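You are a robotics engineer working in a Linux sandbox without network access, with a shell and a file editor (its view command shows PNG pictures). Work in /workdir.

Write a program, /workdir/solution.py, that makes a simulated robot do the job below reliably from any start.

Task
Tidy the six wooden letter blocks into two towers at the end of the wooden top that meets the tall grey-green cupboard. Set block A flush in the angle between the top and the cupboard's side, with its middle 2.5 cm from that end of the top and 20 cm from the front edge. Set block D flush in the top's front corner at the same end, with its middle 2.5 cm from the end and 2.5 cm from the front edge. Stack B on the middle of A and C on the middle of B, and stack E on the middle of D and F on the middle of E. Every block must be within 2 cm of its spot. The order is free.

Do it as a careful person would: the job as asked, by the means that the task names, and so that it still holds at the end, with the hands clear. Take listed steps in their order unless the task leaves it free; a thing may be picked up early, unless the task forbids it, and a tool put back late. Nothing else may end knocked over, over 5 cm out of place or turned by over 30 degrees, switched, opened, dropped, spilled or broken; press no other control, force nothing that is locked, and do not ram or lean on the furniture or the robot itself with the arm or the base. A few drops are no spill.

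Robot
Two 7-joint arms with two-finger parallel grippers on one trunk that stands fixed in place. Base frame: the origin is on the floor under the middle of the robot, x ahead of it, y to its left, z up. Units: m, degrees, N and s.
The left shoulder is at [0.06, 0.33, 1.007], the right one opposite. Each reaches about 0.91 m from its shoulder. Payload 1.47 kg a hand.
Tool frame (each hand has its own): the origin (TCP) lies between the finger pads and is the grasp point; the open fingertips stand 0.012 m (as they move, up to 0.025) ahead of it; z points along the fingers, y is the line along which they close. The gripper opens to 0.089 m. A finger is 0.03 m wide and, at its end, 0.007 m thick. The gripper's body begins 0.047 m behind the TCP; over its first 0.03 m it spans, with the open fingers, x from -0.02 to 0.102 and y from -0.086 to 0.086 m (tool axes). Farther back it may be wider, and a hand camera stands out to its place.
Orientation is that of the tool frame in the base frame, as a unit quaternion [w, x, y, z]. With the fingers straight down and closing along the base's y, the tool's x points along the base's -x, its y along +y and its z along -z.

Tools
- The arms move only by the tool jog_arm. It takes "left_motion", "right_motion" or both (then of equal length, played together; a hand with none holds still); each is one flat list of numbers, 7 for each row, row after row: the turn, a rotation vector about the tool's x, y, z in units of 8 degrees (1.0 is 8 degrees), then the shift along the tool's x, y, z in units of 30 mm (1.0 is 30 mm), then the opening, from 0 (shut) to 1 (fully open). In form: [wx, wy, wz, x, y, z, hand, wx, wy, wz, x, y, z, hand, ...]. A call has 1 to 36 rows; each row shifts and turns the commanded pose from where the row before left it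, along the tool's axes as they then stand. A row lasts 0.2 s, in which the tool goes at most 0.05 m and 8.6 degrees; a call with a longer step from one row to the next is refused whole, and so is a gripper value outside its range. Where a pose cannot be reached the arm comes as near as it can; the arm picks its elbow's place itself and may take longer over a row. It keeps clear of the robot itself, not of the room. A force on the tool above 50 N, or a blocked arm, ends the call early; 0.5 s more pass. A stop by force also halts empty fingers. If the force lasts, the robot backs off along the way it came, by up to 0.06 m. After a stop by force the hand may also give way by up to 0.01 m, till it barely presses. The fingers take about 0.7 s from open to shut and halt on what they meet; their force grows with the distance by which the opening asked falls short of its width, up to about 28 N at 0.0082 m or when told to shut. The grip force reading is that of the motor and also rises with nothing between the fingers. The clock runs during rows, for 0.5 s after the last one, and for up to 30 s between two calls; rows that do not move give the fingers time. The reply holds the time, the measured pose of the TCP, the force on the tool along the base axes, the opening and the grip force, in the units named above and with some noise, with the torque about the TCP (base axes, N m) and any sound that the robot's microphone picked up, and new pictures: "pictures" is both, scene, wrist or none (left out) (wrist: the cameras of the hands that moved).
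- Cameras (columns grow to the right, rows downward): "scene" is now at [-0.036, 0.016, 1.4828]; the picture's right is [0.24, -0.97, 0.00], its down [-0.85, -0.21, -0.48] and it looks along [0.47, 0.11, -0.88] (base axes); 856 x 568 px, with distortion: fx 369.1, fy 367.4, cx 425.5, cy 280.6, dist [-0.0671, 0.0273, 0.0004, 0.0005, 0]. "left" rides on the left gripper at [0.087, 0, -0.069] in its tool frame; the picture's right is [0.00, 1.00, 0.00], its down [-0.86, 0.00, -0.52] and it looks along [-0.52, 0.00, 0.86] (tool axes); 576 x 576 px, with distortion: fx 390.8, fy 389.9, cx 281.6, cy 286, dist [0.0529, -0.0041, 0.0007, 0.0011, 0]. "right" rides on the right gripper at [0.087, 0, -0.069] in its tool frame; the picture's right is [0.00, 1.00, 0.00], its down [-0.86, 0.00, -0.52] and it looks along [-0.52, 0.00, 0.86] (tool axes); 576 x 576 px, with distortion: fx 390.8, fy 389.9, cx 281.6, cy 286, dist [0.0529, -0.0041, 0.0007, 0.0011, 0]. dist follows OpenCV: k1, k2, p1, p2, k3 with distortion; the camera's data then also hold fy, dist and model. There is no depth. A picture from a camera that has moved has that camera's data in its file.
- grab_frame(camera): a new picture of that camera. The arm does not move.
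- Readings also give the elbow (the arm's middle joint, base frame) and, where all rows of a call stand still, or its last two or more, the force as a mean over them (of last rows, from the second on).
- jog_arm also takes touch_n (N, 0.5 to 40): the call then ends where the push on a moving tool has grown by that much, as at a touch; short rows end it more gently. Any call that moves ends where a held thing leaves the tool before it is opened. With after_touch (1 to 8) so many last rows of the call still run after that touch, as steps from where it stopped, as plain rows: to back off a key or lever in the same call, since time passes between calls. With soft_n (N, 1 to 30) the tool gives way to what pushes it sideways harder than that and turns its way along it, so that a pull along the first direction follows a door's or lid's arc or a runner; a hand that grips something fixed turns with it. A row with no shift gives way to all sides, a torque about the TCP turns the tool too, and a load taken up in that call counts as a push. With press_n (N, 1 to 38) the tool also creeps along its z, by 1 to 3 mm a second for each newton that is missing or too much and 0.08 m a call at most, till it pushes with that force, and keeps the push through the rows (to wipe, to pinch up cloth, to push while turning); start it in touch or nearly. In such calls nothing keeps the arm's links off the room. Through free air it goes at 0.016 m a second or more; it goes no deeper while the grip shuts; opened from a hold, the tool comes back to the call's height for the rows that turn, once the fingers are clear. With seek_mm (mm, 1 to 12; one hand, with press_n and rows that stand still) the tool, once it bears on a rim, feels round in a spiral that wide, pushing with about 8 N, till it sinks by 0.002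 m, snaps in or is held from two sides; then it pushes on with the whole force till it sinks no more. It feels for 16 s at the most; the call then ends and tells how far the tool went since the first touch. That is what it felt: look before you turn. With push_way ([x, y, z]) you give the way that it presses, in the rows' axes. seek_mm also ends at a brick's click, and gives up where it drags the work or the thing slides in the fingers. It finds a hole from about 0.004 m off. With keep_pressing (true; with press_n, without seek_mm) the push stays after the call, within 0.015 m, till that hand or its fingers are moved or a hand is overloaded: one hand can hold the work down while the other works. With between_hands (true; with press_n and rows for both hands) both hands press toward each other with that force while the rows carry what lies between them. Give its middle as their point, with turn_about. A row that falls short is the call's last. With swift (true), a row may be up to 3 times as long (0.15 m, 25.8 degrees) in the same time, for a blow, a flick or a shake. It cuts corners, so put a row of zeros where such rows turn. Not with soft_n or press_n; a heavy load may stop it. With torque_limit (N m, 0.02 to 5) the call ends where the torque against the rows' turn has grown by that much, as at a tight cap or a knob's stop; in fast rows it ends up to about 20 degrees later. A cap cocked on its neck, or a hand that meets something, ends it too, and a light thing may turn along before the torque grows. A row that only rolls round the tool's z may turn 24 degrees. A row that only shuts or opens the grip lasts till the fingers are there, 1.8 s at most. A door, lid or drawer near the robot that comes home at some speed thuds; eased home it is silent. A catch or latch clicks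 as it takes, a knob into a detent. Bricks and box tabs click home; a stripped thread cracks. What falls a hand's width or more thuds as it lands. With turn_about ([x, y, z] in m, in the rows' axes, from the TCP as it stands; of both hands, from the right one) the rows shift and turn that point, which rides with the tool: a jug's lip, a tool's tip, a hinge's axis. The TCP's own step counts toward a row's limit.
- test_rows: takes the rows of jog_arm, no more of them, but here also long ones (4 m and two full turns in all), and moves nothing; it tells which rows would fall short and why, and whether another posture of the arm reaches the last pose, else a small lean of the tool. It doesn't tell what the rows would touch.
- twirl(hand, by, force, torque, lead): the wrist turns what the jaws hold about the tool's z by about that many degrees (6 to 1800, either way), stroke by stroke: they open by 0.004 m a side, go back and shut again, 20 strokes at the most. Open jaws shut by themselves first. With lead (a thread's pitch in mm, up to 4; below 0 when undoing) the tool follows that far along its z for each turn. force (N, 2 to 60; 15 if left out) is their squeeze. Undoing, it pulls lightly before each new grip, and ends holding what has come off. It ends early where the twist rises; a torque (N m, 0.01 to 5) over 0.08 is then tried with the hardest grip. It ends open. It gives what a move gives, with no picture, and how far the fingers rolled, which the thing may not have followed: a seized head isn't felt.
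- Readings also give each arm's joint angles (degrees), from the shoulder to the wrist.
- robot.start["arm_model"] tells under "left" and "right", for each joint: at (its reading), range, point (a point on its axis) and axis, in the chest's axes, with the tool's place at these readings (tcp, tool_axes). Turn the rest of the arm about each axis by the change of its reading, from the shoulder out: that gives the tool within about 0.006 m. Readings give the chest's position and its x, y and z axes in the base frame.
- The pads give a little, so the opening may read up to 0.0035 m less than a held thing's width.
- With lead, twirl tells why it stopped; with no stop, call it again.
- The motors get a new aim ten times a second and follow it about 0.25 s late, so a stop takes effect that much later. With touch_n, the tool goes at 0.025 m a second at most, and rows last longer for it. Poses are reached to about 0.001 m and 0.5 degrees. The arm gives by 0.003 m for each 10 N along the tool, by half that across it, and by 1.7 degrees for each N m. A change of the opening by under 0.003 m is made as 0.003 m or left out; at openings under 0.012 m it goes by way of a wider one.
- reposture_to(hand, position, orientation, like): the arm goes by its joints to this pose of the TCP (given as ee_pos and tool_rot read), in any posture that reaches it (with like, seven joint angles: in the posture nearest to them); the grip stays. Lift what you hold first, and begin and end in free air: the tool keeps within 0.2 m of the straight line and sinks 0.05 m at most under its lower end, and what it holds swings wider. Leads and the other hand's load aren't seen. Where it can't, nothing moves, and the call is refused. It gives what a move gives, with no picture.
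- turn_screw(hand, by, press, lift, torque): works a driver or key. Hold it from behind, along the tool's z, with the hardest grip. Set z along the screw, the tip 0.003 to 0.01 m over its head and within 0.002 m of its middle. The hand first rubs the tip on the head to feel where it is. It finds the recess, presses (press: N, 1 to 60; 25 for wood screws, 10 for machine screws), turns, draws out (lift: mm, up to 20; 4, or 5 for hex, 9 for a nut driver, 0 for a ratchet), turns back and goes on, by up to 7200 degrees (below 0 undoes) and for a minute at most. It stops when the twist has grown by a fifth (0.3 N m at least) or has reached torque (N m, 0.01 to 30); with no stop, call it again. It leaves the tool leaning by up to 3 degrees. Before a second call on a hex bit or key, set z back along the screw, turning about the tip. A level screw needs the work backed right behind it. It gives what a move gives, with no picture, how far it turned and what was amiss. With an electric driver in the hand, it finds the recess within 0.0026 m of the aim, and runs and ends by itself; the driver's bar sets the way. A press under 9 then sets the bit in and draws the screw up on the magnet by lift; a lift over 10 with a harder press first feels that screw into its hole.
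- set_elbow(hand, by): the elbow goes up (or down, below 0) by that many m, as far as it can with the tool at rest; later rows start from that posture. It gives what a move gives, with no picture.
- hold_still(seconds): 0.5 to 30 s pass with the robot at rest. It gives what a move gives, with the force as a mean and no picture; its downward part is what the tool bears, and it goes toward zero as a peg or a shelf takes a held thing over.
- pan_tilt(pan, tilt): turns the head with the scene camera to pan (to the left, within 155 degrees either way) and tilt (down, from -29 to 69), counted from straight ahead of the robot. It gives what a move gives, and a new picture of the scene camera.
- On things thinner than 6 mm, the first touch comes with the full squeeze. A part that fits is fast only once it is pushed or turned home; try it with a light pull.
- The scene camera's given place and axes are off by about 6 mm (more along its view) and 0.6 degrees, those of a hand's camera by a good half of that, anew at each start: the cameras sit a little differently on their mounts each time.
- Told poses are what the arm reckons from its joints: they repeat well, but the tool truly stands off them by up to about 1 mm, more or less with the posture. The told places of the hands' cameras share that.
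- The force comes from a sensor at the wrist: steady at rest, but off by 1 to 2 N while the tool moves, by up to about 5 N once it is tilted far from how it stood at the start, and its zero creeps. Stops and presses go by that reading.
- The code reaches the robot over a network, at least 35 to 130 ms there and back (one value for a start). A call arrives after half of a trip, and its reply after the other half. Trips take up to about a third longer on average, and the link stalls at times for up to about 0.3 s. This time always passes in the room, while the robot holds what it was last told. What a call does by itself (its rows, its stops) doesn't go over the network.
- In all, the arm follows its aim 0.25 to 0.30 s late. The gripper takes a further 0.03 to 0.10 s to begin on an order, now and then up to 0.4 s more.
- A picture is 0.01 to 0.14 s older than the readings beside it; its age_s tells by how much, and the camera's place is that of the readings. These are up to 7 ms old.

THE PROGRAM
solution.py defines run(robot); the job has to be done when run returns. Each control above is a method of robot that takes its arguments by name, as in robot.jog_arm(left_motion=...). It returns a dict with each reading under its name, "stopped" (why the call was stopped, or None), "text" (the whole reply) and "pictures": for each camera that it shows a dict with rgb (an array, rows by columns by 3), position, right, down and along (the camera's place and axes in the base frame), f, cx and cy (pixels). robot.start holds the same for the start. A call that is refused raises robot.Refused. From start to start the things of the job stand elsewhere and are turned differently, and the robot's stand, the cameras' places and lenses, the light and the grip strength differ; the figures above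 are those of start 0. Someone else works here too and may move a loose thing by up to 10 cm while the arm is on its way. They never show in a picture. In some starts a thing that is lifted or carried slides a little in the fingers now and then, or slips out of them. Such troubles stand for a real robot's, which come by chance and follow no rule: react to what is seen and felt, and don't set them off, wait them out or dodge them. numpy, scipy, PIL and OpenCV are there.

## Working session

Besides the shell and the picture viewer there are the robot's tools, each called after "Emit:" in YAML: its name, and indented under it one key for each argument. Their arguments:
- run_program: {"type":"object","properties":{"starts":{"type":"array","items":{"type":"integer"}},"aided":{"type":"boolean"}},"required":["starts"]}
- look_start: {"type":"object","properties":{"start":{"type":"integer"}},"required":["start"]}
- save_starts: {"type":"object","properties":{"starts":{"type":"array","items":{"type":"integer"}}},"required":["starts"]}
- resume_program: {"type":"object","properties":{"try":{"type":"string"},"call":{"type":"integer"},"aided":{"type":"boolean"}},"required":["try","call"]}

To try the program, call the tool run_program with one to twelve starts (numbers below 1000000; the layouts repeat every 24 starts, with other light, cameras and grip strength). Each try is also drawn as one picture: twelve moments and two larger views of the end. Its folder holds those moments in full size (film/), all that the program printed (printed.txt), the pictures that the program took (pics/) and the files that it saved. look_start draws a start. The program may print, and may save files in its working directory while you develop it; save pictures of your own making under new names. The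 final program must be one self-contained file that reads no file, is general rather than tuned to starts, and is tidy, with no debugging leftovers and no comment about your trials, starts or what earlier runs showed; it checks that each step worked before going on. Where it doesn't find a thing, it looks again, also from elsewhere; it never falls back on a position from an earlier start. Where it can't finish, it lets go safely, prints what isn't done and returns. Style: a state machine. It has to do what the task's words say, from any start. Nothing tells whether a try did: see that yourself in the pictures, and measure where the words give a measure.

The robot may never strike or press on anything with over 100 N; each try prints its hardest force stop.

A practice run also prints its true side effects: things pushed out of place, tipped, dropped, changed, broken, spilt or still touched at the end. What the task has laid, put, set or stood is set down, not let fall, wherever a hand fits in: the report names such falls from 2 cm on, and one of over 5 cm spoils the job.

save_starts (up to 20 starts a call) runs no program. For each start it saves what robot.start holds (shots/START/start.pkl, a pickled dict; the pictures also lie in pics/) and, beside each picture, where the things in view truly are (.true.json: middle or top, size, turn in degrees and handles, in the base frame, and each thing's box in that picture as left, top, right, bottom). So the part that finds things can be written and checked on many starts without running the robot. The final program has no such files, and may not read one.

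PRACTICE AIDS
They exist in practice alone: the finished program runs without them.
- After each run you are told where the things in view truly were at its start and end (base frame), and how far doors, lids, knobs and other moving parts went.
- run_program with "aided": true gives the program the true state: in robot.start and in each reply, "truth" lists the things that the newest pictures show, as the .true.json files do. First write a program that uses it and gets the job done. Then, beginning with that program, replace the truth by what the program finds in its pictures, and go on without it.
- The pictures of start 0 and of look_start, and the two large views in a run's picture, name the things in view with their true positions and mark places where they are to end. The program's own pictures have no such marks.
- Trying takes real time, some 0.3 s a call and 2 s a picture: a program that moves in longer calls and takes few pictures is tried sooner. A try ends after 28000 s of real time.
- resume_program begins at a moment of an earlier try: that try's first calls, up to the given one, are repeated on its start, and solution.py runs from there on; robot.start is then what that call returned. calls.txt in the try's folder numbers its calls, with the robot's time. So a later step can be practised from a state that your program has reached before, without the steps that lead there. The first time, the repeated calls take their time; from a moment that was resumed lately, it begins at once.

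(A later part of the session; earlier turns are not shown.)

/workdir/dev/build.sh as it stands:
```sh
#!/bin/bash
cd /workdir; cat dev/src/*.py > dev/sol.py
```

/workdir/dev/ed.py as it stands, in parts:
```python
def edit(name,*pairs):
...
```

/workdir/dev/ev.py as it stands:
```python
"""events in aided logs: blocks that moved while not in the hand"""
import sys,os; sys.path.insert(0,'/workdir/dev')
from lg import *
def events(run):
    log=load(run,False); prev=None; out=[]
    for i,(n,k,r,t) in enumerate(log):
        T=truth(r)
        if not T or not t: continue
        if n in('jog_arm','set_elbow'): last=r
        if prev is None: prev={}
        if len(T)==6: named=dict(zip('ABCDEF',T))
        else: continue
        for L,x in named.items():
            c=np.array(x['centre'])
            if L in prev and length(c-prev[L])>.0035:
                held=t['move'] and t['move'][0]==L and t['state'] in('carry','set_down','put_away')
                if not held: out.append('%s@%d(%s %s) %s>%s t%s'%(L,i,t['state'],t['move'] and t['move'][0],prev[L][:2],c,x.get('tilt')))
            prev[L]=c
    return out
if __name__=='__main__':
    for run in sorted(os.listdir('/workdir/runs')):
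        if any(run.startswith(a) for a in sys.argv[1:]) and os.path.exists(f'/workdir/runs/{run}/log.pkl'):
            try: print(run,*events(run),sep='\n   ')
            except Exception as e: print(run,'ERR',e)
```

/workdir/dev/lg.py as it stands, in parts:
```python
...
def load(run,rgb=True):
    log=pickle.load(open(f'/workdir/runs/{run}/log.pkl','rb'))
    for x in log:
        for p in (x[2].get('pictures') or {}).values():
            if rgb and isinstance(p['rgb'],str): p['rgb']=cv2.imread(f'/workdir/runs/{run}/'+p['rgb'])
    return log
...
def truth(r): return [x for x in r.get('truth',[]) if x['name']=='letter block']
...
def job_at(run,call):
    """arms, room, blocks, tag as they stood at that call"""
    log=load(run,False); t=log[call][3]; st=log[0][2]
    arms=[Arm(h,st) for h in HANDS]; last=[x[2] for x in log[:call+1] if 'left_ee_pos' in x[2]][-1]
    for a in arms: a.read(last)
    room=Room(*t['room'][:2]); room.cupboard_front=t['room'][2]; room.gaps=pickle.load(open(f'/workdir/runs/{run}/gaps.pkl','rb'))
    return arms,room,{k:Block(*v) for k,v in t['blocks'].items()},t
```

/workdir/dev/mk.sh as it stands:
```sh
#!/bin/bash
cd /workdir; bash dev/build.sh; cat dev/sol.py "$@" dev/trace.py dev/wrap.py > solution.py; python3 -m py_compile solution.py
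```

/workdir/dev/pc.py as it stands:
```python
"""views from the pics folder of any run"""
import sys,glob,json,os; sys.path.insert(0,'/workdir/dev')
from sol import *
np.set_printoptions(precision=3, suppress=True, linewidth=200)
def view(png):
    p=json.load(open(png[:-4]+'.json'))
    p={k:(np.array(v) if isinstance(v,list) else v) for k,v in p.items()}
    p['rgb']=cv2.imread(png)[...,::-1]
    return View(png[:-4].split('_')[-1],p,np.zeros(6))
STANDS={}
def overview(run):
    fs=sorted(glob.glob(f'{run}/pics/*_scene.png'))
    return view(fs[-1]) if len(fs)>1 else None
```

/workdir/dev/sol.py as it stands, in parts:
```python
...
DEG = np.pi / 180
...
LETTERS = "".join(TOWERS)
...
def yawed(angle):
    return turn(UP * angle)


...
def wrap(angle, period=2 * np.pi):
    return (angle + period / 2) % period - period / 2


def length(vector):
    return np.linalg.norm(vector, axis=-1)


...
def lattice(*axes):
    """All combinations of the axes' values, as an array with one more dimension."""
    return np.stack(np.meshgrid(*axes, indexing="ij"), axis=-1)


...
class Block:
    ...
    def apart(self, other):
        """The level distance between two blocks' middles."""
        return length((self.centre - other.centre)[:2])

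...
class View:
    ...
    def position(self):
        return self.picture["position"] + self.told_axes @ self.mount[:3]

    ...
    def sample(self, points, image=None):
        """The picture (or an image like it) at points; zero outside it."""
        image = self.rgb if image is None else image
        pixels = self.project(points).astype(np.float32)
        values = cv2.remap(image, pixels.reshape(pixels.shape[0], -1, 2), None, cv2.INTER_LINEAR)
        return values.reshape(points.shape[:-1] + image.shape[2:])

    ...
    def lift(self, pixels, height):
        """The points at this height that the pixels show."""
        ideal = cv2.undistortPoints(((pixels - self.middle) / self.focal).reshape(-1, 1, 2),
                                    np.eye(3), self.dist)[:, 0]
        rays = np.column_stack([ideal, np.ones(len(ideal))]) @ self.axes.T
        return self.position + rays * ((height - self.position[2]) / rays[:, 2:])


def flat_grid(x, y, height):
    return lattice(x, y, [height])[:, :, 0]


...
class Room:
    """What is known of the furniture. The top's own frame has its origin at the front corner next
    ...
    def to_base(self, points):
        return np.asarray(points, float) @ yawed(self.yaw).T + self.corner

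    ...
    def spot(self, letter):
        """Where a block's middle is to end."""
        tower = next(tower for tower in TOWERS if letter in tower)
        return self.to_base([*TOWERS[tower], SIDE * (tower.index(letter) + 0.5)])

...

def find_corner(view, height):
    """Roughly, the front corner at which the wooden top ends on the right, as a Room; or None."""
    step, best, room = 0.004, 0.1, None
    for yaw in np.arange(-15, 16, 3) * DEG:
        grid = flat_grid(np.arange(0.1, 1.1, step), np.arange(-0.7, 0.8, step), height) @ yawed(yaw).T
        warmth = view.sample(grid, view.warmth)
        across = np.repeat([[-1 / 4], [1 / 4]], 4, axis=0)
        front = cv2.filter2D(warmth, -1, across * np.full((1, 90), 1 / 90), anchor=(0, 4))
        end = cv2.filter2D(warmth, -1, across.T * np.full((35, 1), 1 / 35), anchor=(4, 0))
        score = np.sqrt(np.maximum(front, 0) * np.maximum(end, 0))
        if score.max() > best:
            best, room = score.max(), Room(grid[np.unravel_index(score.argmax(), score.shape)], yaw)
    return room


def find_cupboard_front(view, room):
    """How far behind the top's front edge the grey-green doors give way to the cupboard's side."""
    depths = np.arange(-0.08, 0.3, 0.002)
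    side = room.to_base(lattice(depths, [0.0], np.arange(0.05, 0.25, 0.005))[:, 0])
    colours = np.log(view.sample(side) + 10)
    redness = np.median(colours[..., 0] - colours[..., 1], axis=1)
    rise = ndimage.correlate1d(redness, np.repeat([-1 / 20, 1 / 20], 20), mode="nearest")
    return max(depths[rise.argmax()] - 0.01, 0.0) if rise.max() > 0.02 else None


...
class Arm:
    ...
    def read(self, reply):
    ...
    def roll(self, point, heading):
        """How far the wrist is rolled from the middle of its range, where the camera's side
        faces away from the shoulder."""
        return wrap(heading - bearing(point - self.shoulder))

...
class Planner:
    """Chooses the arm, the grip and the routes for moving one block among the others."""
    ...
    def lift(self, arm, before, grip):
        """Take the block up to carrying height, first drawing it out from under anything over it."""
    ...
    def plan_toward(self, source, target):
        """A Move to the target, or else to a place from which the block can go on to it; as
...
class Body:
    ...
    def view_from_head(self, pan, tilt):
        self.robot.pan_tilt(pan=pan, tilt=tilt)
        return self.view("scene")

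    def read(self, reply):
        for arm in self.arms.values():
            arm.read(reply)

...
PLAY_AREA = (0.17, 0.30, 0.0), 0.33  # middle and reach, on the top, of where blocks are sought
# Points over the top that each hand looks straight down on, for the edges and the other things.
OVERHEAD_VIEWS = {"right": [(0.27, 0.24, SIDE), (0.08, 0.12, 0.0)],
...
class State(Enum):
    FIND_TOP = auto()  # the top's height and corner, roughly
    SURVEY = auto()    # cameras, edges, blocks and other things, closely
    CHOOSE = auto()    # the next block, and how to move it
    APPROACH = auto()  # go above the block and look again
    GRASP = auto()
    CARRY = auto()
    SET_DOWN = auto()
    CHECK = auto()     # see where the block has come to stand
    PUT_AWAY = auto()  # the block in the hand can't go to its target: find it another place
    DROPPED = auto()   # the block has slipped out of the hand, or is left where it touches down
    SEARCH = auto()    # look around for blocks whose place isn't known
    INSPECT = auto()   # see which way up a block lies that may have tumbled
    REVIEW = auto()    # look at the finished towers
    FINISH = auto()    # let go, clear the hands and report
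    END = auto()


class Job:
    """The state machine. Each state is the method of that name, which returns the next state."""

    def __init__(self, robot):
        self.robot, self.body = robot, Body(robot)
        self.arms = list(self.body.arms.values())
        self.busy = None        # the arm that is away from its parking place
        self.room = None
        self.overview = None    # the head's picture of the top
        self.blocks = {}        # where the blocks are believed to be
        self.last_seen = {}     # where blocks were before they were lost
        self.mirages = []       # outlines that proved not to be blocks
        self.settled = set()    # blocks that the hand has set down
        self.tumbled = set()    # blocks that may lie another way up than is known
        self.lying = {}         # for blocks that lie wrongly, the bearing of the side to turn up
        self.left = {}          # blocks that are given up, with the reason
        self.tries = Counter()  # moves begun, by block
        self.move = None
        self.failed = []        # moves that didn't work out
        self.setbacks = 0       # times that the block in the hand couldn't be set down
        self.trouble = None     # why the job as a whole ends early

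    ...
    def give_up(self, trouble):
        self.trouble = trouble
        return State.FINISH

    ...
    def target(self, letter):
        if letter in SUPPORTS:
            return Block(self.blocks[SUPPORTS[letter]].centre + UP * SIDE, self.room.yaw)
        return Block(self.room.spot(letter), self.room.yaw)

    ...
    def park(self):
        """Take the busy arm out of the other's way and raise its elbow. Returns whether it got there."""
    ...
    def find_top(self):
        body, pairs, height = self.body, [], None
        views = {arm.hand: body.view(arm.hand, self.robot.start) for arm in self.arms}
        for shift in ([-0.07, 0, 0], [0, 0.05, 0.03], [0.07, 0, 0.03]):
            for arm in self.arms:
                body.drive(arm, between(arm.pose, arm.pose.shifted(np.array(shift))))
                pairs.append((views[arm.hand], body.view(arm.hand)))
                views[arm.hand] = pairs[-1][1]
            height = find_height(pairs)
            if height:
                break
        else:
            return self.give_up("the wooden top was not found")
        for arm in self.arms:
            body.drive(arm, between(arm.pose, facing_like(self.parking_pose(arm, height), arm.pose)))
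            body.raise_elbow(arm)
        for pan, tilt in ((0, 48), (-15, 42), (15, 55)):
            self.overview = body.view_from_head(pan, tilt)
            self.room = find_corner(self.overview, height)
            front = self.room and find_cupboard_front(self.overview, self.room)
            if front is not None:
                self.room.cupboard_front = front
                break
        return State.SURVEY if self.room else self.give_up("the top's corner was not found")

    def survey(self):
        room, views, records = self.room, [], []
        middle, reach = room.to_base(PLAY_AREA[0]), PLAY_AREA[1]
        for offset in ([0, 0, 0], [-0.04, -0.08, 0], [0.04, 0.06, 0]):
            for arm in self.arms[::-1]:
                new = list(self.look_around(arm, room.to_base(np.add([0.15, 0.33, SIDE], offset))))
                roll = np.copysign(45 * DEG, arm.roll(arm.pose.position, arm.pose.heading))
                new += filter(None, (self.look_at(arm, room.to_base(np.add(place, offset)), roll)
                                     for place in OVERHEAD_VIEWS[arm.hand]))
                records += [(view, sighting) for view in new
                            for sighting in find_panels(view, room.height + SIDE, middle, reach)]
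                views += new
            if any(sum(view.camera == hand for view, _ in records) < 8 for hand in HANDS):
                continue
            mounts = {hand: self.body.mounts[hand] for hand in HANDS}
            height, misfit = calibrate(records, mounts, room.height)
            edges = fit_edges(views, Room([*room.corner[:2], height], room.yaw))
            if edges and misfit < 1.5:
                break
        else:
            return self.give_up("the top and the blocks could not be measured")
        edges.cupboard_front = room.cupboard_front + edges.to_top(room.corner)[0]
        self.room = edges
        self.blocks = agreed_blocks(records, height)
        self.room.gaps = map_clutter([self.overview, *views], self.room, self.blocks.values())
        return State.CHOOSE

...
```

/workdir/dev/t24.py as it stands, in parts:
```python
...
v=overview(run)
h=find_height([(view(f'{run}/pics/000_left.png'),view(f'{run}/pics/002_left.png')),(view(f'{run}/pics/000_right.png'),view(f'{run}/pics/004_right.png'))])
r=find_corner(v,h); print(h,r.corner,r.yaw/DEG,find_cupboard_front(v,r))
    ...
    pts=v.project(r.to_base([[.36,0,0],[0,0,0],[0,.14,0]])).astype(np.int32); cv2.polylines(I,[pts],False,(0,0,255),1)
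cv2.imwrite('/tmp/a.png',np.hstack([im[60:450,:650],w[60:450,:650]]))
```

```bash
cd /workdir; cat > dev/t25.py <<'E'
from pc import *
step=.004
def mean_over(w, x0, x1, y0, y1):
    x0,x1,y0,y1=(round(v/step) for v in (x0,x1,y0,y1))
    return np.roll(cv2.blur(w,(y1-y0,x1-x0),anchor=(0,0)),(-x0,-y0),(0,1))
def scores(view,height):
    out=[]; G=[]
    for yaw in np.arange(-15, 16, 3) * DEG:
        grid = flat_grid(np.arange(0.1, 1.1, step), np.arange(-0.7, 0.8, step), height) @ yawed(yaw).T
        w = view.sample(grid, view.warmth); P=lambda a:np.maximum(a,0)
        front=mean_over(w,0,.016,0,.36)-mean_over(w,-.016,0,0,.36)
        end=mean_over(w,0,.14,0,.016)-mean_over(w,0,.14,-.016,0)
        inside=mean_over(w,0,.14,0,.2)
        right=mean_over(w,0,.14,-.2,0); fore=mean_over(w,-.1,0,0,.2); diag=mean_over(w,-.1,0,-.2,0)
        c1=inside-right; c2=inside-np.max([right,fore,diag],axis=0)
        mx=ndimage.maximum_filter(cv2.blur(w,(9,9)),(31,51)); c3=inside-np.roll(mx,(-8,32),(0,1))
        out.append([np.cbrt(P(front)*P(end)*P(c1)),np.cbrt(P(front)*P(end)*P(c2)),np.cbrt(P(front)*P(end)*P(c3)),np.min([front,end,c2],axis=0)]); G.append(grid)
    return np.array(out).swapaxes(0,1),np.array(G)
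res={m:[] for m in range(4)}
for r in sorted(glob.glob('/workdir/runs/*')):
    fs=sorted(glob.glob(r+'/pics/*_scene.png'))
    if len(fs)<3: continue
    S,g=scores(view(fs[2]),.848); p=g.reshape(-1,3)
    near=(p[:,1]<0.0)&(p[:,1]>-.32)&(p[:,0]<.62)&(p[:,0]>.3)
    for m in res:
        s=S[m].ravel(); best=p[near][s[near].argmax()]; far=length(p-best)>.06
        res[m].append((s[near].max(),s[far].max(),*best[:2],*p[far][s[far].argmax()][:2],os.path.basename(r)))
for m,R in res.items():
    d=np.array([x[2:4] for x in R]); d=(d-[.356,-.173]+.025)%.05-.025
    R=sorted(R,key=lambda x:x[0]/x[1]); print('mode',m,len(R),'min true',round(min(x[0] for x in R),3),'max false',round(max(x[1] for x in R),3),'ratios',np.percentile([x[0]/x[1] for x in R],[0,5,25,50]),'err',d.min(0),d.max(0))
    for x in R[:2]: print('  ',np.array(x[:6]),x[6])
E
OMP_NUM_THREADS=1 python3 dev/t25.py
```

```text
mode 0 98 min true 0.294 max false 0.341 ratios [0.993 1.223 1.361 1.477] err [-0.024 -0.011] [0.024 0.023]
   [ 0.338  0.341  0.34  -0.172  0.184 -0.68 ] 022_start52
   [ 0.297  0.273  0.544 -0.276  1.035 -0.279] 014_start3
mode 1 98 min true 0.29 max false 0.268 ratios [1.232 1.438 1.61  1.816] err [-0.024 -0.011] [0.024 0.023]
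   [ 0.33   0.268  0.34  -0.172  0.185 -0.684] 022_start52
   [ 0.297  0.238  0.544 -0.276  0.606  0.557] 014_start3
mode 2 98 min true 0.28 max false 0.268 ratios [1.09  1.254 1.512 1.709] err [-0.024 -0.011] [0.024 0.023]
   [ 0.285  0.262  0.544 -0.276  1.035 -0.279] 014_start3
   [ 0.291  0.254  0.388 -0.176  0.86  -0.18 ] 019_start29
mode 3 98 min true 0.228 max false 0.229 ratios [1.15  1.39  1.719 2.087] err [-0.025 -0.011] [0.024 0.023]
   [ 0.263  0.229  0.481 -0.221  0.487  0.616] 021_start41
   [ 0.23   0.199  0.548 -0.276  0.539  0.567] 014_start3
```

```bash
cd /workdir; python3 - <<'E'
s=open('dev/t25.py').read()
s=s.replace("    out=[]; G=[]\n","    out=[]; G=[]\n    warm=cv2.blur(view.warmth,(3,3)); lo,hi=np.percentile(warm,[65,96]); wood=np.clip((warm-lo)/(hi-lo),0,1).astype(np.float32)\n")
s=s.replace("view.sample(grid, view.warmth)","view.sample(grid, wood)")
s=s.replace("np.cbrt(P(front)*P(end)*P(c1))","np.sqrt(P(front)*P(end))")
open('dev/t25.py','w').write(s)
E
OMP_NUM_THREADS=1 python3 dev/t25.py
```

```text
mode 0 98 min true 0.6 max false 0.641 ratios [1.067 1.155 1.355 1.484] err [-0.024 -0.009] [0.02  0.023]
   [ 0.684  0.641  0.356 -0.228  0.36   0.612] 027_start112
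   [ 0.685  0.607  0.36  -0.172  0.36   0.664] 026_start109
mode 1 98 min true 0.647 max false 0.426 ratios [1.631 1.809 2.031 2.117] err [-0.024 -0.009] [0.02  0.023]
   [ 0.695  0.426  0.488 -0.224  0.487  0.616] 021_start41
   [ 0.648  0.389  0.444 -0.26   0.431  0.589] 027_start122
mode 2 98 min true 0.641 max false 0.534 ratios [1.288 1.387 1.569 1.705] err [-0.024 -0.009] [0.02  0.023]
   [ 0.641  0.498  0.388 -0.176  0.848 -0.173] 019_start29
   [ 0.663  0.502  0.332 -0.216  0.746 -0.215] 022_start40
mode 3 98 min true 0.55 max false 0.395 ratios [1.452 1.686 2.267 2.711] err [-0.024 -0.009] [0.021 0.023]
   [ 0.573  0.395  0.492 -0.224  0.492  0.62 ] 021_start41
   [ 0.573  0.368  0.548 -0.272  0.544  0.57 ] 014_start3
```

```bash
cd /workdir; cat > /tmp/e4.py <<'E'
import sys; sys.path.insert(0,'/workdir/dev')
from ed import edit
import subprocess
f=subprocess.check_output('grep -l "^def find_corner" /workdir/dev/src/*',shell=True,text=True).strip().split('/')[-1]
edit(f,(('def find_corner(view, height):','def find_cupboard_front'),'''def corner_scores(wood, step):
    """For each point of a level map of wood, how much it is like the top's right front corner:
    an edge along the front, an edge along the end, and wood on the inner side alone."""
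    def share(depths, sideways):
        (near, far), (right, left) = np.round(np.array([depths, sideways]) / step).astype(int)
        mean = cv2.blur(wood, (left - right, far - near), anchor=(0, 0))
        return np.roll(mean, (-near, -right), axis=(0, 1))

    front = share((0, 0.016), (0, 0.36)) - share((-0.016, 0), (0, 0.36))
    end = share((0, 0.14), (0, 0.016)) - share((0, 0.14), (-0.016, 0))
    inner, *outer = itertools.starmap(share, itertools.product([(0, 0.14), (-0.1, 0)], [(0, 0.2), (-0.2, 0)]))
    return np.cbrt(np.prod(np.maximum([front, end, inner - np.max(outer, axis=0)], 0), axis=0))


def rough_corner(view, height):
    """Roughly, the front corner at which the wooden top ends on the right, as a Room; or None."""
    warmth = cv2.blur(view.warmth, (3, 3))
    wood = np.interp(warmth, np.percentile(warmth, [65, 96]), [0, 1]).astype(np.float32)
    step, best, room = 0.004, 0.5, None
    for yaw in np.arange(-15, 16, 3) * DEG:
        grid = flat_grid(np.arange(0.1, 1.1, step), np.arange(-0.7, 0.8, step), height) @ yawed(yaw).T
        scores = corner_scores(view.sample(grid, wood), step)
        if scores.max() > best:
            best, room = scores.max(), Room(grid.reshape(-1, 3)[scores.argmax()], yaw)
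    return room


'''.replace('''    inner, *outer = itertools.starmap(share, itertools.product([(0, 0.14), (-0.1, 0)], [(0, 0.2), (-0.2, 0)]))
''','''    inner, *outer = (share(depths, sideways) for depths in ((0, 0.14), (-0.1, 0))
                     for sideways in ((0, 0.2), (-0.2, 0)))
''')))
edit('70_job.py',
 ('''# Points over the top that each hand''','''HEAD_POSES = [(0, 48), (-12, 45), (10, 52), (-5, 40)]  # pans and tilts in degrees, tried in turn
# Points over the top that each hand'''),
 (('    FIND_TOP = auto()','\n\nclass Job'),'''    FIND_TOP = auto()     # the top's height, roughly
    FIND_CORNER = auto()  # its corner and the cupboard, roughly
    SURVEY = auto()       # cameras, edges, blocks and other things, closely
    CHOOSE = auto()       # the next block, and how to move it
    APPROACH = auto()     # go above the block and look again
    GRASP = auto()
    CARRY = auto()
    SET_DOWN = auto()
    CHECK = auto()        # see where the block has come to stand
    PUT_AWAY = auto()     # the block in the hand can't go to its target: find it another place
    DROPPED = auto()      # the block has slipped out of the hand, or is left where it touches down
    SEARCH = auto()       # look around for blocks whose place isn't known
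    INSPECT = auto()      # see which way up a block lies that may have tumbled
    REVIEW = auto()       # look at the finished towers
    FINISH = auto()       # let go, clear the hands and report
    END = auto()
'''),
 ('''        self.room = None
''','''        self.head_poses = list(HEAD_POSES)
        self.rough_height = None
        self.room = None
'''),
 (('''        for pan, tilt in ((0, 48)''','    def survey(self):'),'''        self.rough_height = height
        return State.FIND_CORNER

    def find_corner(self):
        if not self.head_poses:
            return self.give_up("the top's corner and the blocks could not be measured")
        self.park()
        self.overview = self.body.view_from_head(*self.head_poses.pop(0))
        room = rough_corner(self.overview, self.rough_height)
        front = room and find_cupboard_front(self.overview, room)
        if room is None or front is None and self.head_poses:
            return State.FIND_CORNER
        room.cupboard_front = front or 0.0
        self.room = room
        return State.SURVEY

'''),
 ('''            return self.give_up("the top and the blocks could not be measured")
''','''            return State.FIND_CORNER
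'''))
E
python3 /tmp/e4.py; bash dev/build.sh; python3 dev/lint.py | tail -n +2; awk 'length>105' dev/sol.py
cat > dev/t26.py <<'E'
from pc import *
import sol
def heights_curve(pairs):
    def detail(view):
        grey = np.log(view.rgb.mean(axis=2) + 10)
        band = cv2.GaussianBlur(grey, (0, 0), 1.5) - cv2.GaussianBlur(grey, (0, 0), 5)
        return view.usable * band / (np.sqrt(cv2.GaussianBlur(band * band, (0, 0), 8)) + 0.004)
    heights = np.arange(0.55, min(b.position[2] for b, _ in pairs) - 0.15, 0.004); A = np.zeros(len(heights))
    for before, after in pairs:
        rows, columns = before.rgb.shape[:2]
        pixels = lattice(np.arange(2, columns, 4), np.arange(2, rows, 4)).reshape(-1, 2)
        here, there = detail(before)[pixels[:, 1], pixels[:, 0]], detail(after)
        rays = before.lift(pixels, before.position[2] - 1) - before.position
        for i, h in enumerate(heights): A[i] += np.mean(here * after.sample(before.position + rays * (before.position[2] - h), there)) / len(pairs)
    return heights,A-np.median(A)
R=[]; S=[]
for r in sorted(glob.glob('/workdir/runs/*')):
    fs=sorted(glob.glob(r+'/pics/*_scene.png'))
    if len(fs)<3 or not os.path.exists(r+'/pics/004_right.png'): continue
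    H,A=heights_curve([(view(f'{r}/pics/000_left.png'),view(f'{r}/pics/002_left.png')),(view(f'{r}/pics/000_right.png'),view(f'{r}/pics/004_right.png'))])
    h=H[A.argmax()]; v=view(fs[2]); room=rough_corner(v,h); fr=find_cupboard_front(v,room)
    d=(room.corner[:2]-[.356,-.173]+[.035,.025])%.05-[.035,.025]
    depths = np.arange(-0.08, 0.3, 0.002); c=np.log(v.sample(room.to_base(lattice(depths, [0.0], np.arange(0.05, 0.25, 0.005))[:, 0]))+10)
    rise=ndimage.correlate1d(np.median(c[...,0]-c[...,1],axis=1), np.repeat([-1/20,1/20],20), mode="nearest")
    R.append((h,A.max(),A[np.abs(H-h)>.025].max()/A.max(),*d,room.yaw/DEG,(fr or -1)+d[0],rise.max(),rise[np.abs(depths-depths[rise.argmax()])>.045].max()/rise.max(),room.corner[1],os.path.basename(r)))
    r0=rough_corner(view(fs[0]),h); S.append(-1 if r0 is None else length(r0.corner-room.corner))
X=np.array([x[:-1] for x in R]); print(len(R),'h peak second dx dy yaw front rise second y'); print(np.percentile(X,[0,5,50,95,100],axis=0))
for k in (2,8): print([(round(x[k],2),x[-1]) for x in sorted(R,key=lambda x:-x[k])[:3]])
S=np.array(S); print('start pictures: none',(S<0).sum(),'right',((S>=0)&(S<.05)).sum(),'wrong',(S>=.05).sum())
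E
OMP_NUM_THREADS=1 python3 dev/t26.py
```

```text
undefined ['refusal']
['            print(f"Block {move.letter} slipped out of the fingers.")', '            print(f"Not done: block {letter}, because {reason}.")', '            print("Both towers stand.")']
98 h peak second dx dy yaw front rise second y
[[ 0.838  0.067  0.086 -0.034 -0.009  0.     0.04   0.025  0.088 -0.28 ]
 [ 0.842  0.072  0.129 -0.024 -0.007  0.     0.064  0.029  0.237 -0.269]
 [ 0.846  0.117  0.323 -0.014  0.003  0.     0.098  0.039  0.586 -0.212]
 [ 0.854  0.169  0.609 -0.002  0.013  0.     0.126  0.069  0.889 -0.159]
 [ 0.858  0.192  0.632  0.     0.023  0.     0.13   0.078  0.965 -0.112]]
[(np.float64(0.63), '018_start27'), (np.float64(0.62), '014_start17'), (np.float64(0.62), '012_start17')]
[(np.float32(0.96), '026_start100'), (np.float32(0.94), '014_start5'), (np.float32(0.91), '013_start19')]
start pictures: none 0 right 95 wrong 3
```

```bash
cd /workdir; cat > dev/t27.py <<'E'
from pc import *
depths = np.arange(-0.08, 0.3, 0.002); rows=[]; prof=[]
for r in sorted(glob.glob('/workdir/runs/*')):
    fs=sorted(glob.glob(r+'/pics/*_scene.png'))
    if len(fs)<3 or not os.path.exists(r+'/pics/004_right.png'): continue
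    v=view(fs[2]); room=rough_corner(v,.848)
    d=(room.corner[:2]-[.356,-.173]+[.035,.025])%.05-[.035,.025]
    c=np.log(v.sample(room.to_base(lattice(depths, [0.0], np.arange(0.05, 0.25, 0.005))[:, 0]))+10)
    red=np.median(c[...,0]-c[...,1],axis=1)
    rise=ndimage.correlate1d(red, np.repeat([-1/20,1/20],20), mode="nearest")
    b=depths[rise.argmax()]; o=np.abs(depths-b)>.045
    rows.append((rise[o].max()/rise.max(),b+d[0],depths[o][rise[o].argmax()]+d[0],rise[depths+d[0]>.175].max()/rise.max(),*(room.corner[:2]-d),d[1],os.path.basename(r))); prof.append((red,np.exp(c).astype(np.uint8)))
for x in sorted(rows,key=lambda x:-x[0])[:4]+sorted(rows,key=lambda x:x[1])[:4]+sorted(rows,key=lambda x:-x[3])[:3]: print(np.array(x[:-1]),x[-1])
idx=np.argsort([-x[0] for x in rows])[:3].tolist()+np.argsort([x[1] for x in rows])[:3].tolist()
ims=[]
for i in idx:
    red,c=prof[i]; im=cv2.resize(c.swapaxes(0,1)[::-1,:,::-1],(380,160))
    cv2.polylines(im,[np.column_stack([np.arange(len(red))*2,150-(red-red.min())*900]).astype(np.int32)],False,(0,0,255)); ims.append(im)
cv2.imwrite('/tmp/a.png',np.vstack([np.hstack(ims[:3]),np.hstack(ims[3:])]))
E
OMP_NUM_THREADS=1 python3 dev/t27.py
```

```text
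[ 0.971  0.124  0.078  0.096  0.356 -0.173  0.013] 026_start100
[ 0.938  0.06   0.108  0.029  0.406 -0.173  0.001] 014_start5
[ 0.903  0.072  0.118  0.073  0.406 -0.173 -0.007] 022_start49
[ 0.886  0.086  0.132  0.124  0.506 -0.223 -0.001] 013_start19
[ 0.878  0.05   0.11   0.099  0.406 -0.123  0.011] 027_start117
[ 0.938  0.06   0.108  0.029  0.406 -0.173  0.001] 014_start5
[ 0.903  0.072  0.118  0.073  0.406 -0.173 -0.007] 022_start49
[ 0.617  0.072  0.118  0.031  0.406 -0.173  0.001] 028_start73133
[ 0.496  0.084  0.166  0.472  0.356 -0.223  0.007] 022_start40
[ 0.425  0.096  0.16   0.401  0.356 -0.223 -0.005] 016_start16
[ 0.763  0.1    0.146  0.389  0.356 -0.173  0.001] 026_start109
```

View /tmp/a.png

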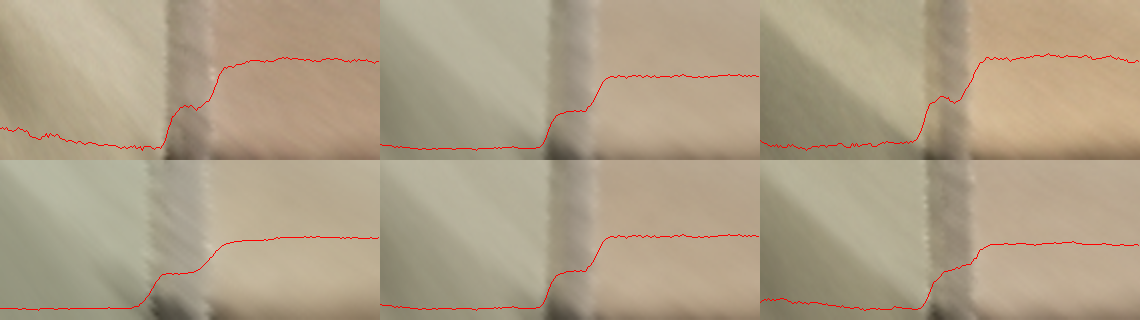

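```bash
cd /workdir; cat > dev/t28.py <<'E'
import time
from lg import *
for run in ('025_start75','025_start65','025_start74'):
    log=load(run,False); i=next(i for i,x in enumerate(log) if x[3] and x[3].get('state')=='approach')
    for front in (None,.04,0.):
        arms,room,blocks,t=job_at(run,i-1 if log[i-1][3].get('blocks') else i)
        if front is not None: room.cupboard_front=front
        out=[]
        for L in LETTERS:
            tgt=Block(room.spot(L),room.yaw)
            m=Planner(arms,None,room,blocks,L,[]).plan_toward(blocks[L],tgt)
            out.append(m and '%s:%s%d/%d%s'%(L,m.arm.hand[0],round(m.grip.lean/DEG),round(wrap(m.target.yaw-room.yaw,np.pi/2)/DEG),'' if m.target.apart(tgt)<.02 else 'via'))
            blocks[L]=tgt
        print(run,round(room.cupboard_front,3),out,flush=True)
E
OMP_NUM_THREADS=1 timeout 560 python3 dev/t28.py
```

```text
025_start75 0.071 ['A:l-38/-22via', 'B:r26/0via', 'C:r0/0via', 'D:r26/0', 'E:l-38/0', 'F:r26/0']
025_start75 0.04 ['A:l-38/-22via', 'B:r26/0via', 'C:r-26/0via', 'D:r33/0', 'E:l-38/0via', 'F:l33/0']
025_start75 0.0 ['A:l-38/-22via', 'B:r26/0via', 'C:l26/22via', 'D:r33/0', 'E:l-38/0via', 'F:l33/0']
025_start65 0.088 ['A:l-26/0via', 'B:r33/8', 'C:r33/12', 'D:l13/0', 'E:l13/0', 'F:l26/0']
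```

```bash
cd /workdir; sed -i "s/('025_start75','025_start65','025_start74')/sys.argv[1:]/; s/(None,.04,0.)/(.04,)/; s/        out=\[\]/        out=[]; t0=time.time()/; s/out,flush/out,round(time.time()-t0),flush/" dev/t28.py; (OMP_NUM_THREADS=1 timeout 560 python3 dev/t28.py 025_start65 & OMP_NUM_THREADS=1 timeout 560 python3 dev/t28.py 025_start74 025_start67; wait)
```

```text
025_start74 0.04 ['A:r26/0', 'B:r26/0', 'C:r40/0', 'D:r33/0', 'E:l33/0', 'F:l33/0'] 15
025_start65 0.04 ['A:l13/0via', 'B:l33/-22via', 'C:r33/12', 'D:r33/0', 'E:l26/0', 'F:l40/0'] 221
025_start67 0.04 ['A:l13/-22via', 'B:l-26/22via', 'C:r40/12', 'D:l26/0', 'E:l33/0', 'F:l33/0'] 236
```

```bash
cd /workdir; cat > dev/x_corner.py <<'E'

_rc = rough_corner
_n = []
def rough_corner(view, height):
    room = _rc(view, height)
    print('corner', room and room.corner.round(3), room and find_cupboard_front(view, room))
    _n.append(1)
    if len(_n) == 1:
        room.corner[1] += 0.6
        return room
    return room if len(_n) == 4 else None
_fc = find_cupboard_front
def find_cupboard_front(view, room):
    return _fc(view, room) or (0.1 if len(_n) == 1 else None)
E
bash dev/mk.sh dev/x_corner.py
```

```text
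(no output)
```

Emit:
run_program:
  starts: [399999,3]
  aided: true

```text
start 399999: the program ran to its end; ended at 455 s after 192 calls; force stops 0; side effects: none; picture: runs/029_start399999/film.png
truly, at the start (base frame, m): letter block middle [0.569, 0.24, 0.87], turned -89.0 degrees; letter block middle [0.55, 0.056, 0.87], turned 90.0 degrees; letter block middle [0.43, 0.056, 0.87], turned 90.0 degrees; letter block middle [0.43, 0.236, 0.87], turned 90.0 degrees; letter block middle [0.552, 0.135, 0.87], turned 159.0 degrees; letter block middle [0.448, 0.137, 0.87], turned -94.0 degrees; used nappy middle [0.46, 0.35, 0.877]; wipes warmer lid middle [0.739, 0.06, 0.959], turned to -0.0 degrees (shut 0.0, open 105.0); wipes warmer power button middle [0.661, 0.13, 0.87], slid to -0.0 (shut 0.0, open 0.002); wipes warmer middle [0.737, 0.06, 0.901], turned -90.0 degrees; baby scale tare button middle [0.544, 0.48, 0.877], slid to -0.0 (shut 0.0, open 0.002); fresh nappy middle [0.45, 0.53, 0.861]; linen cupboard door middle [0.488, -0.484, 1.07], turned to 0.0 degrees (shut 0.0, open 100.0)
truly, at the end (base frame, m): letter block middle [0.558, -0.196, 0.87], turned 90.0 degrees; letter block middle [0.558, -0.196, 0.91], turned -180.0 degrees; letter block middle [0.558, -0.195, 0.95], turned 90.0 degrees; letter block middle [0.381, -0.197, 0.87], turned 0.0 degrees; letter block middle [0.381, -0.198, 0.91], turned -180.0 degrees; letter block middle [0.381, -0.197, 0.95], turned -90.0 degrees; linen cupboard door middle [0.488, -0.484, 1.07], turned to 0.0 degrees (shut 0.0, open 100.0); fresh nappy middle [0.45, 0.53, 0.861]; used nappy middle [0.46, 0.35, 0.877]; baby scale tare button middle [0.544, 0.48, 0.877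], slid to -0.0 (shut 0.0, open 0.002); bath thermometer middle [0.44, 0.736, 0.862], turned 90.0 degrees; folded bath towel middle [0.674, -0.382, 1.032], turned -90.0 degrees; folded bath towel middle [0.677, -0.379, 0.97], turned -89.0 degrees; folded bath towel middle [0.677, -0.383, 0.908], turned -91.0 degrees
truly, parts that move: wipes warmer lid turns from 0 (shut) to 105 (open) degrees: -0 at the start, -0 to -0 on the way, -0 at the end; wipes warmer power button slides from 0 (shut) to 2 (open) mm: -0 at the start, -0 to -0 on the way, -0 at the end; baby scale tare button slides from 0 (shut) to 2 (open) mm: -0 at the start, -0 to -0 on the way, -0 at the end; linen cupboard door turns from 0 (shut) to 100 (open) degrees: 0 at the start, 0 to 0 on the way, 0 at the end; bath thermometer power button slides from 0 (shut) to 2 (open) mm: -0 at the start, -0 to -0 on the way, -0 at the end; top care drawer slides from 0 (shut) to 376 (open) mm: 0 at the start, 0 to 0 on the way, 0 at the end; cleaning cupboard door turns from 0 (shut) to 100 (open) degrees: 0 at the start, 0 to 0 on the way, 0 at the end
8 find_top>FIND_CORNER
corner [ 0.34  -0.212  0.846] 0.08600000000000016
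10 find_corner>SURVEY
   [15 untwist r [6, 0, 65]>[67, -10, 3] 2s]
   [54 untwist l [-6, 0, -41]>[0, -14, -42] 1s]
room [0.34  0.388 0.846] 0.0 0.1 
   [75 untwist l [65, 0, -111]>[1, -14, -42] 2s]
corner [ 0.34  -0.212  0.846] 0.08200000000000016
79 find_corner>FIND_CORNER
corner [ 0.336 -0.212  0.846] 0.09000000000000016
81 find_corner>FIND_CORNER
corner [ 0.34  -0.212  0.846] 0.08600000000000016
83 find_corner>SURVEY
room [ 0.3571 -0.2225  0.8497] 0.05 0.069 ABCDEF
112 A:l l26 h-89>90 
122 B:l l40 h90>90 
129 grasp>CHOOSE
129 choose>SEARCH
131 search>CHOOSE
131 B:l l26 h0>90 
142 C:l l26 h90>90 
153 D:l l13 h-90>-180 
163 E:l l13 h69>90 
175 F:l l13 h86>90 
Both towers stand.
cpu 82

start 3: the program ran to its end; ended at 535 s after 201 calls; force stops 0; side effects: none; picture: runs/029_start3/film.png
truly, at the start (base frame, m): letter block middle [0.75, 0.179, 0.87], turned 90.0 degrees; letter block middle [0.75, -0.001, 0.87], turned 90.0 degrees; letter block middle [0.638, 0.012, 0.87], turned 104.0 degrees; letter block middle [0.63, 0.179, 0.87], turned 90.0 degrees; letter block middle [0.76, 0.089, 0.87], turned 90.0 degrees; letter block middle [0.632, 0.075, 0.87], turned -165.0 degrees; used nappy middle [0.66, 0.3, 0.877]
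truly, at the end (base frame, m): letter block middle [0.755, -0.246, 0.87], turned 16.0 degrees; letter block middle [0.756, -0.246, 0.91], turned 16.0 degrees; letter block middle [0.756, -0.246, 0.95], turned 20.0 degrees; letter block middle [0.581, -0.249, 0.87], turned 90.0 degrees; letter block middle [0.583, -0.249, 0.91], turned 90.0 degrees; letter block middle [0.583, -0.25, 0.95], turned -180.0 degrees; linen cupboard door middle [0.688, -0.534, 1.07], turned to 0.0 degrees (shut 0.0, open 100.0); fresh nappy middle [0.65, 0.48, 0.861]; used nappy middle [0.66, 0.3, 0.877]
truly, parts that move: linen cupboard door turns from 0 (shut) to 100 (open) degrees: 0 at the start, 0 to 0 on the way, 0 at the end; baby scale tare button slides from 0 (shut) to 2 (open) mm: -0 at the start, -0 to -0 on the way, -0 at the end; wipes warmer power button slides from 0 (shut) to 2 (open) mm: -0 at the start, -0 to -0 on the way, -0 at the end; bath thermometer power button slides from 0 (shut) to 2 (open) mm: -0 at the start, -0 to -0 on the way, -0 at the end; top care drawer slides from 0 (shut) to 376 (open) mm: 0 at the start, 0 to 0 on the way, 0 at the end; wipes warmer lid turns from 0 (shut) to 105 (open) degrees: -0 at the start, -0 to -0 on the way, -0 at the end; cleaning cupboard door turns from 0 (shut) to 100 (open) degrees: 0 at the start, 0 to 0 on the way, 0 at the end
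8 find_top>FIND_CORNER
corner [ 0.54  -0.272  0.85 ] 0.09800000000000017
10 find_corner>SURVEY
room [0.54  0.328 0.85 ] 0.0 0.1 
corner [ 0.54  -0.276  0.85 ] 0.10000000000000017
70 find_corner>FIND_CORNER
corner [ 0.54  -0.272  0.85 ] 0.10200000000000017
72 find_corner>FIND_CORNER
corner [ 0.544 -0.272  0.85 ] 0.09000000000000016
74 find_corner>SURVEY
room [ 0.5558 -0.2734  0.8493] -0.03 0.078 ABCDEF
102 A:l l-38 h0>-22 [ 0.746 -0.144  0.869]
112 A:r l40 h158>106 
125 B:r l-38 h0>0 [ 0.746 -0.114  0.869]
135 B:r l40 h180>106 
146 C:r l-13 h104>0 [ 0.686 -0.143  0.869]
148 approach>CHOOSE
   [151 untwist r [-54, 10, 94]>[36, -10, -2] 3s]
151 C:r l40 h-160>110 
162 D:r l26 h-180>180 
172 E:r l-38 h0>0 
183 F:r l26 h-165>180 
Both towers stand.
cpu 174
```

```bash
cd /workdir; OMP_NUM_THREADS=1 python3 dev/ev.py 029; bash dev/build.sh; cp dev/sol.py solution.py; python3 -m py_compile solution.py; md5sum solution.py; python3 dev/lint.py | tail -n +2; grep -n "_trace\|LOG\|pickle" solution.py | head
cat > dev/t29.py <<'E'
from lg import *
log=load('029_start399999',False)
for i in range(121,133):
    n,k,r,t=log[i]
    print(i,n,t['state'],r.get('stopped'),r.get('left_ee_pos'),r.get('left_grip_width'),[x['centre'] for x in truth(r) if -.1<x['centre'][1]<.12 and x['centre'][0]>.48] if n=='grab_frame' else '')
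E
OMP_NUM_THREADS=1 python3 dev/t29.py
```

```text
029_start3
   C@126(approach B) [0.638 0.012]>[ 0.648 -0.081  0.87 ] t0
029_start399999
   B@125(grasp B) [0.55  0.056]>[0.482 0.062 0.87 ] t0
3716c2bc6832d708331edbb7651085e1  solution.py
undefined ['refusal']
['            print(f"Block {move.letter} slipped out of the fingers.")', '            print(f"Not done: block {letter}, because {reason}.")', '            print("Both towers stand.")']
121 jog_arm check None [0.5582, -0.1899, 0.9638] 0.06 
122 grab_frame check None None None [[0.55, 0.056, 0.87]]
123 jog_arm approach None [0.5511, 0.0695, 0.959] 0.06 
124 grab_frame approach None None None [[0.55, 0.056, 0.87]]
125 jog_arm grasp None [0.5497, 0.0678, 0.8846] 0.06 
126 jog_arm grasp None [0.5497, 0.0676, 0.8847] 0.0 
127 jog_arm grasp None [0.5497, 0.0676, 0.8848] 0.06 
128 jog_arm grasp None [0.5494, 0.068, 0.9441] 0.06 
129 grab_frame grasp None None None [[0.482, 0.062, 0.87]]
130 jog_arm search None [0.5322, 0.1194, 1.0621] 0.0888 
131 grab_frame search None None None [[0.482, 0.062, 0.87]]
132 jog_arm approach None [0.4882, 0.0617, 0.9598] 0.06 
```

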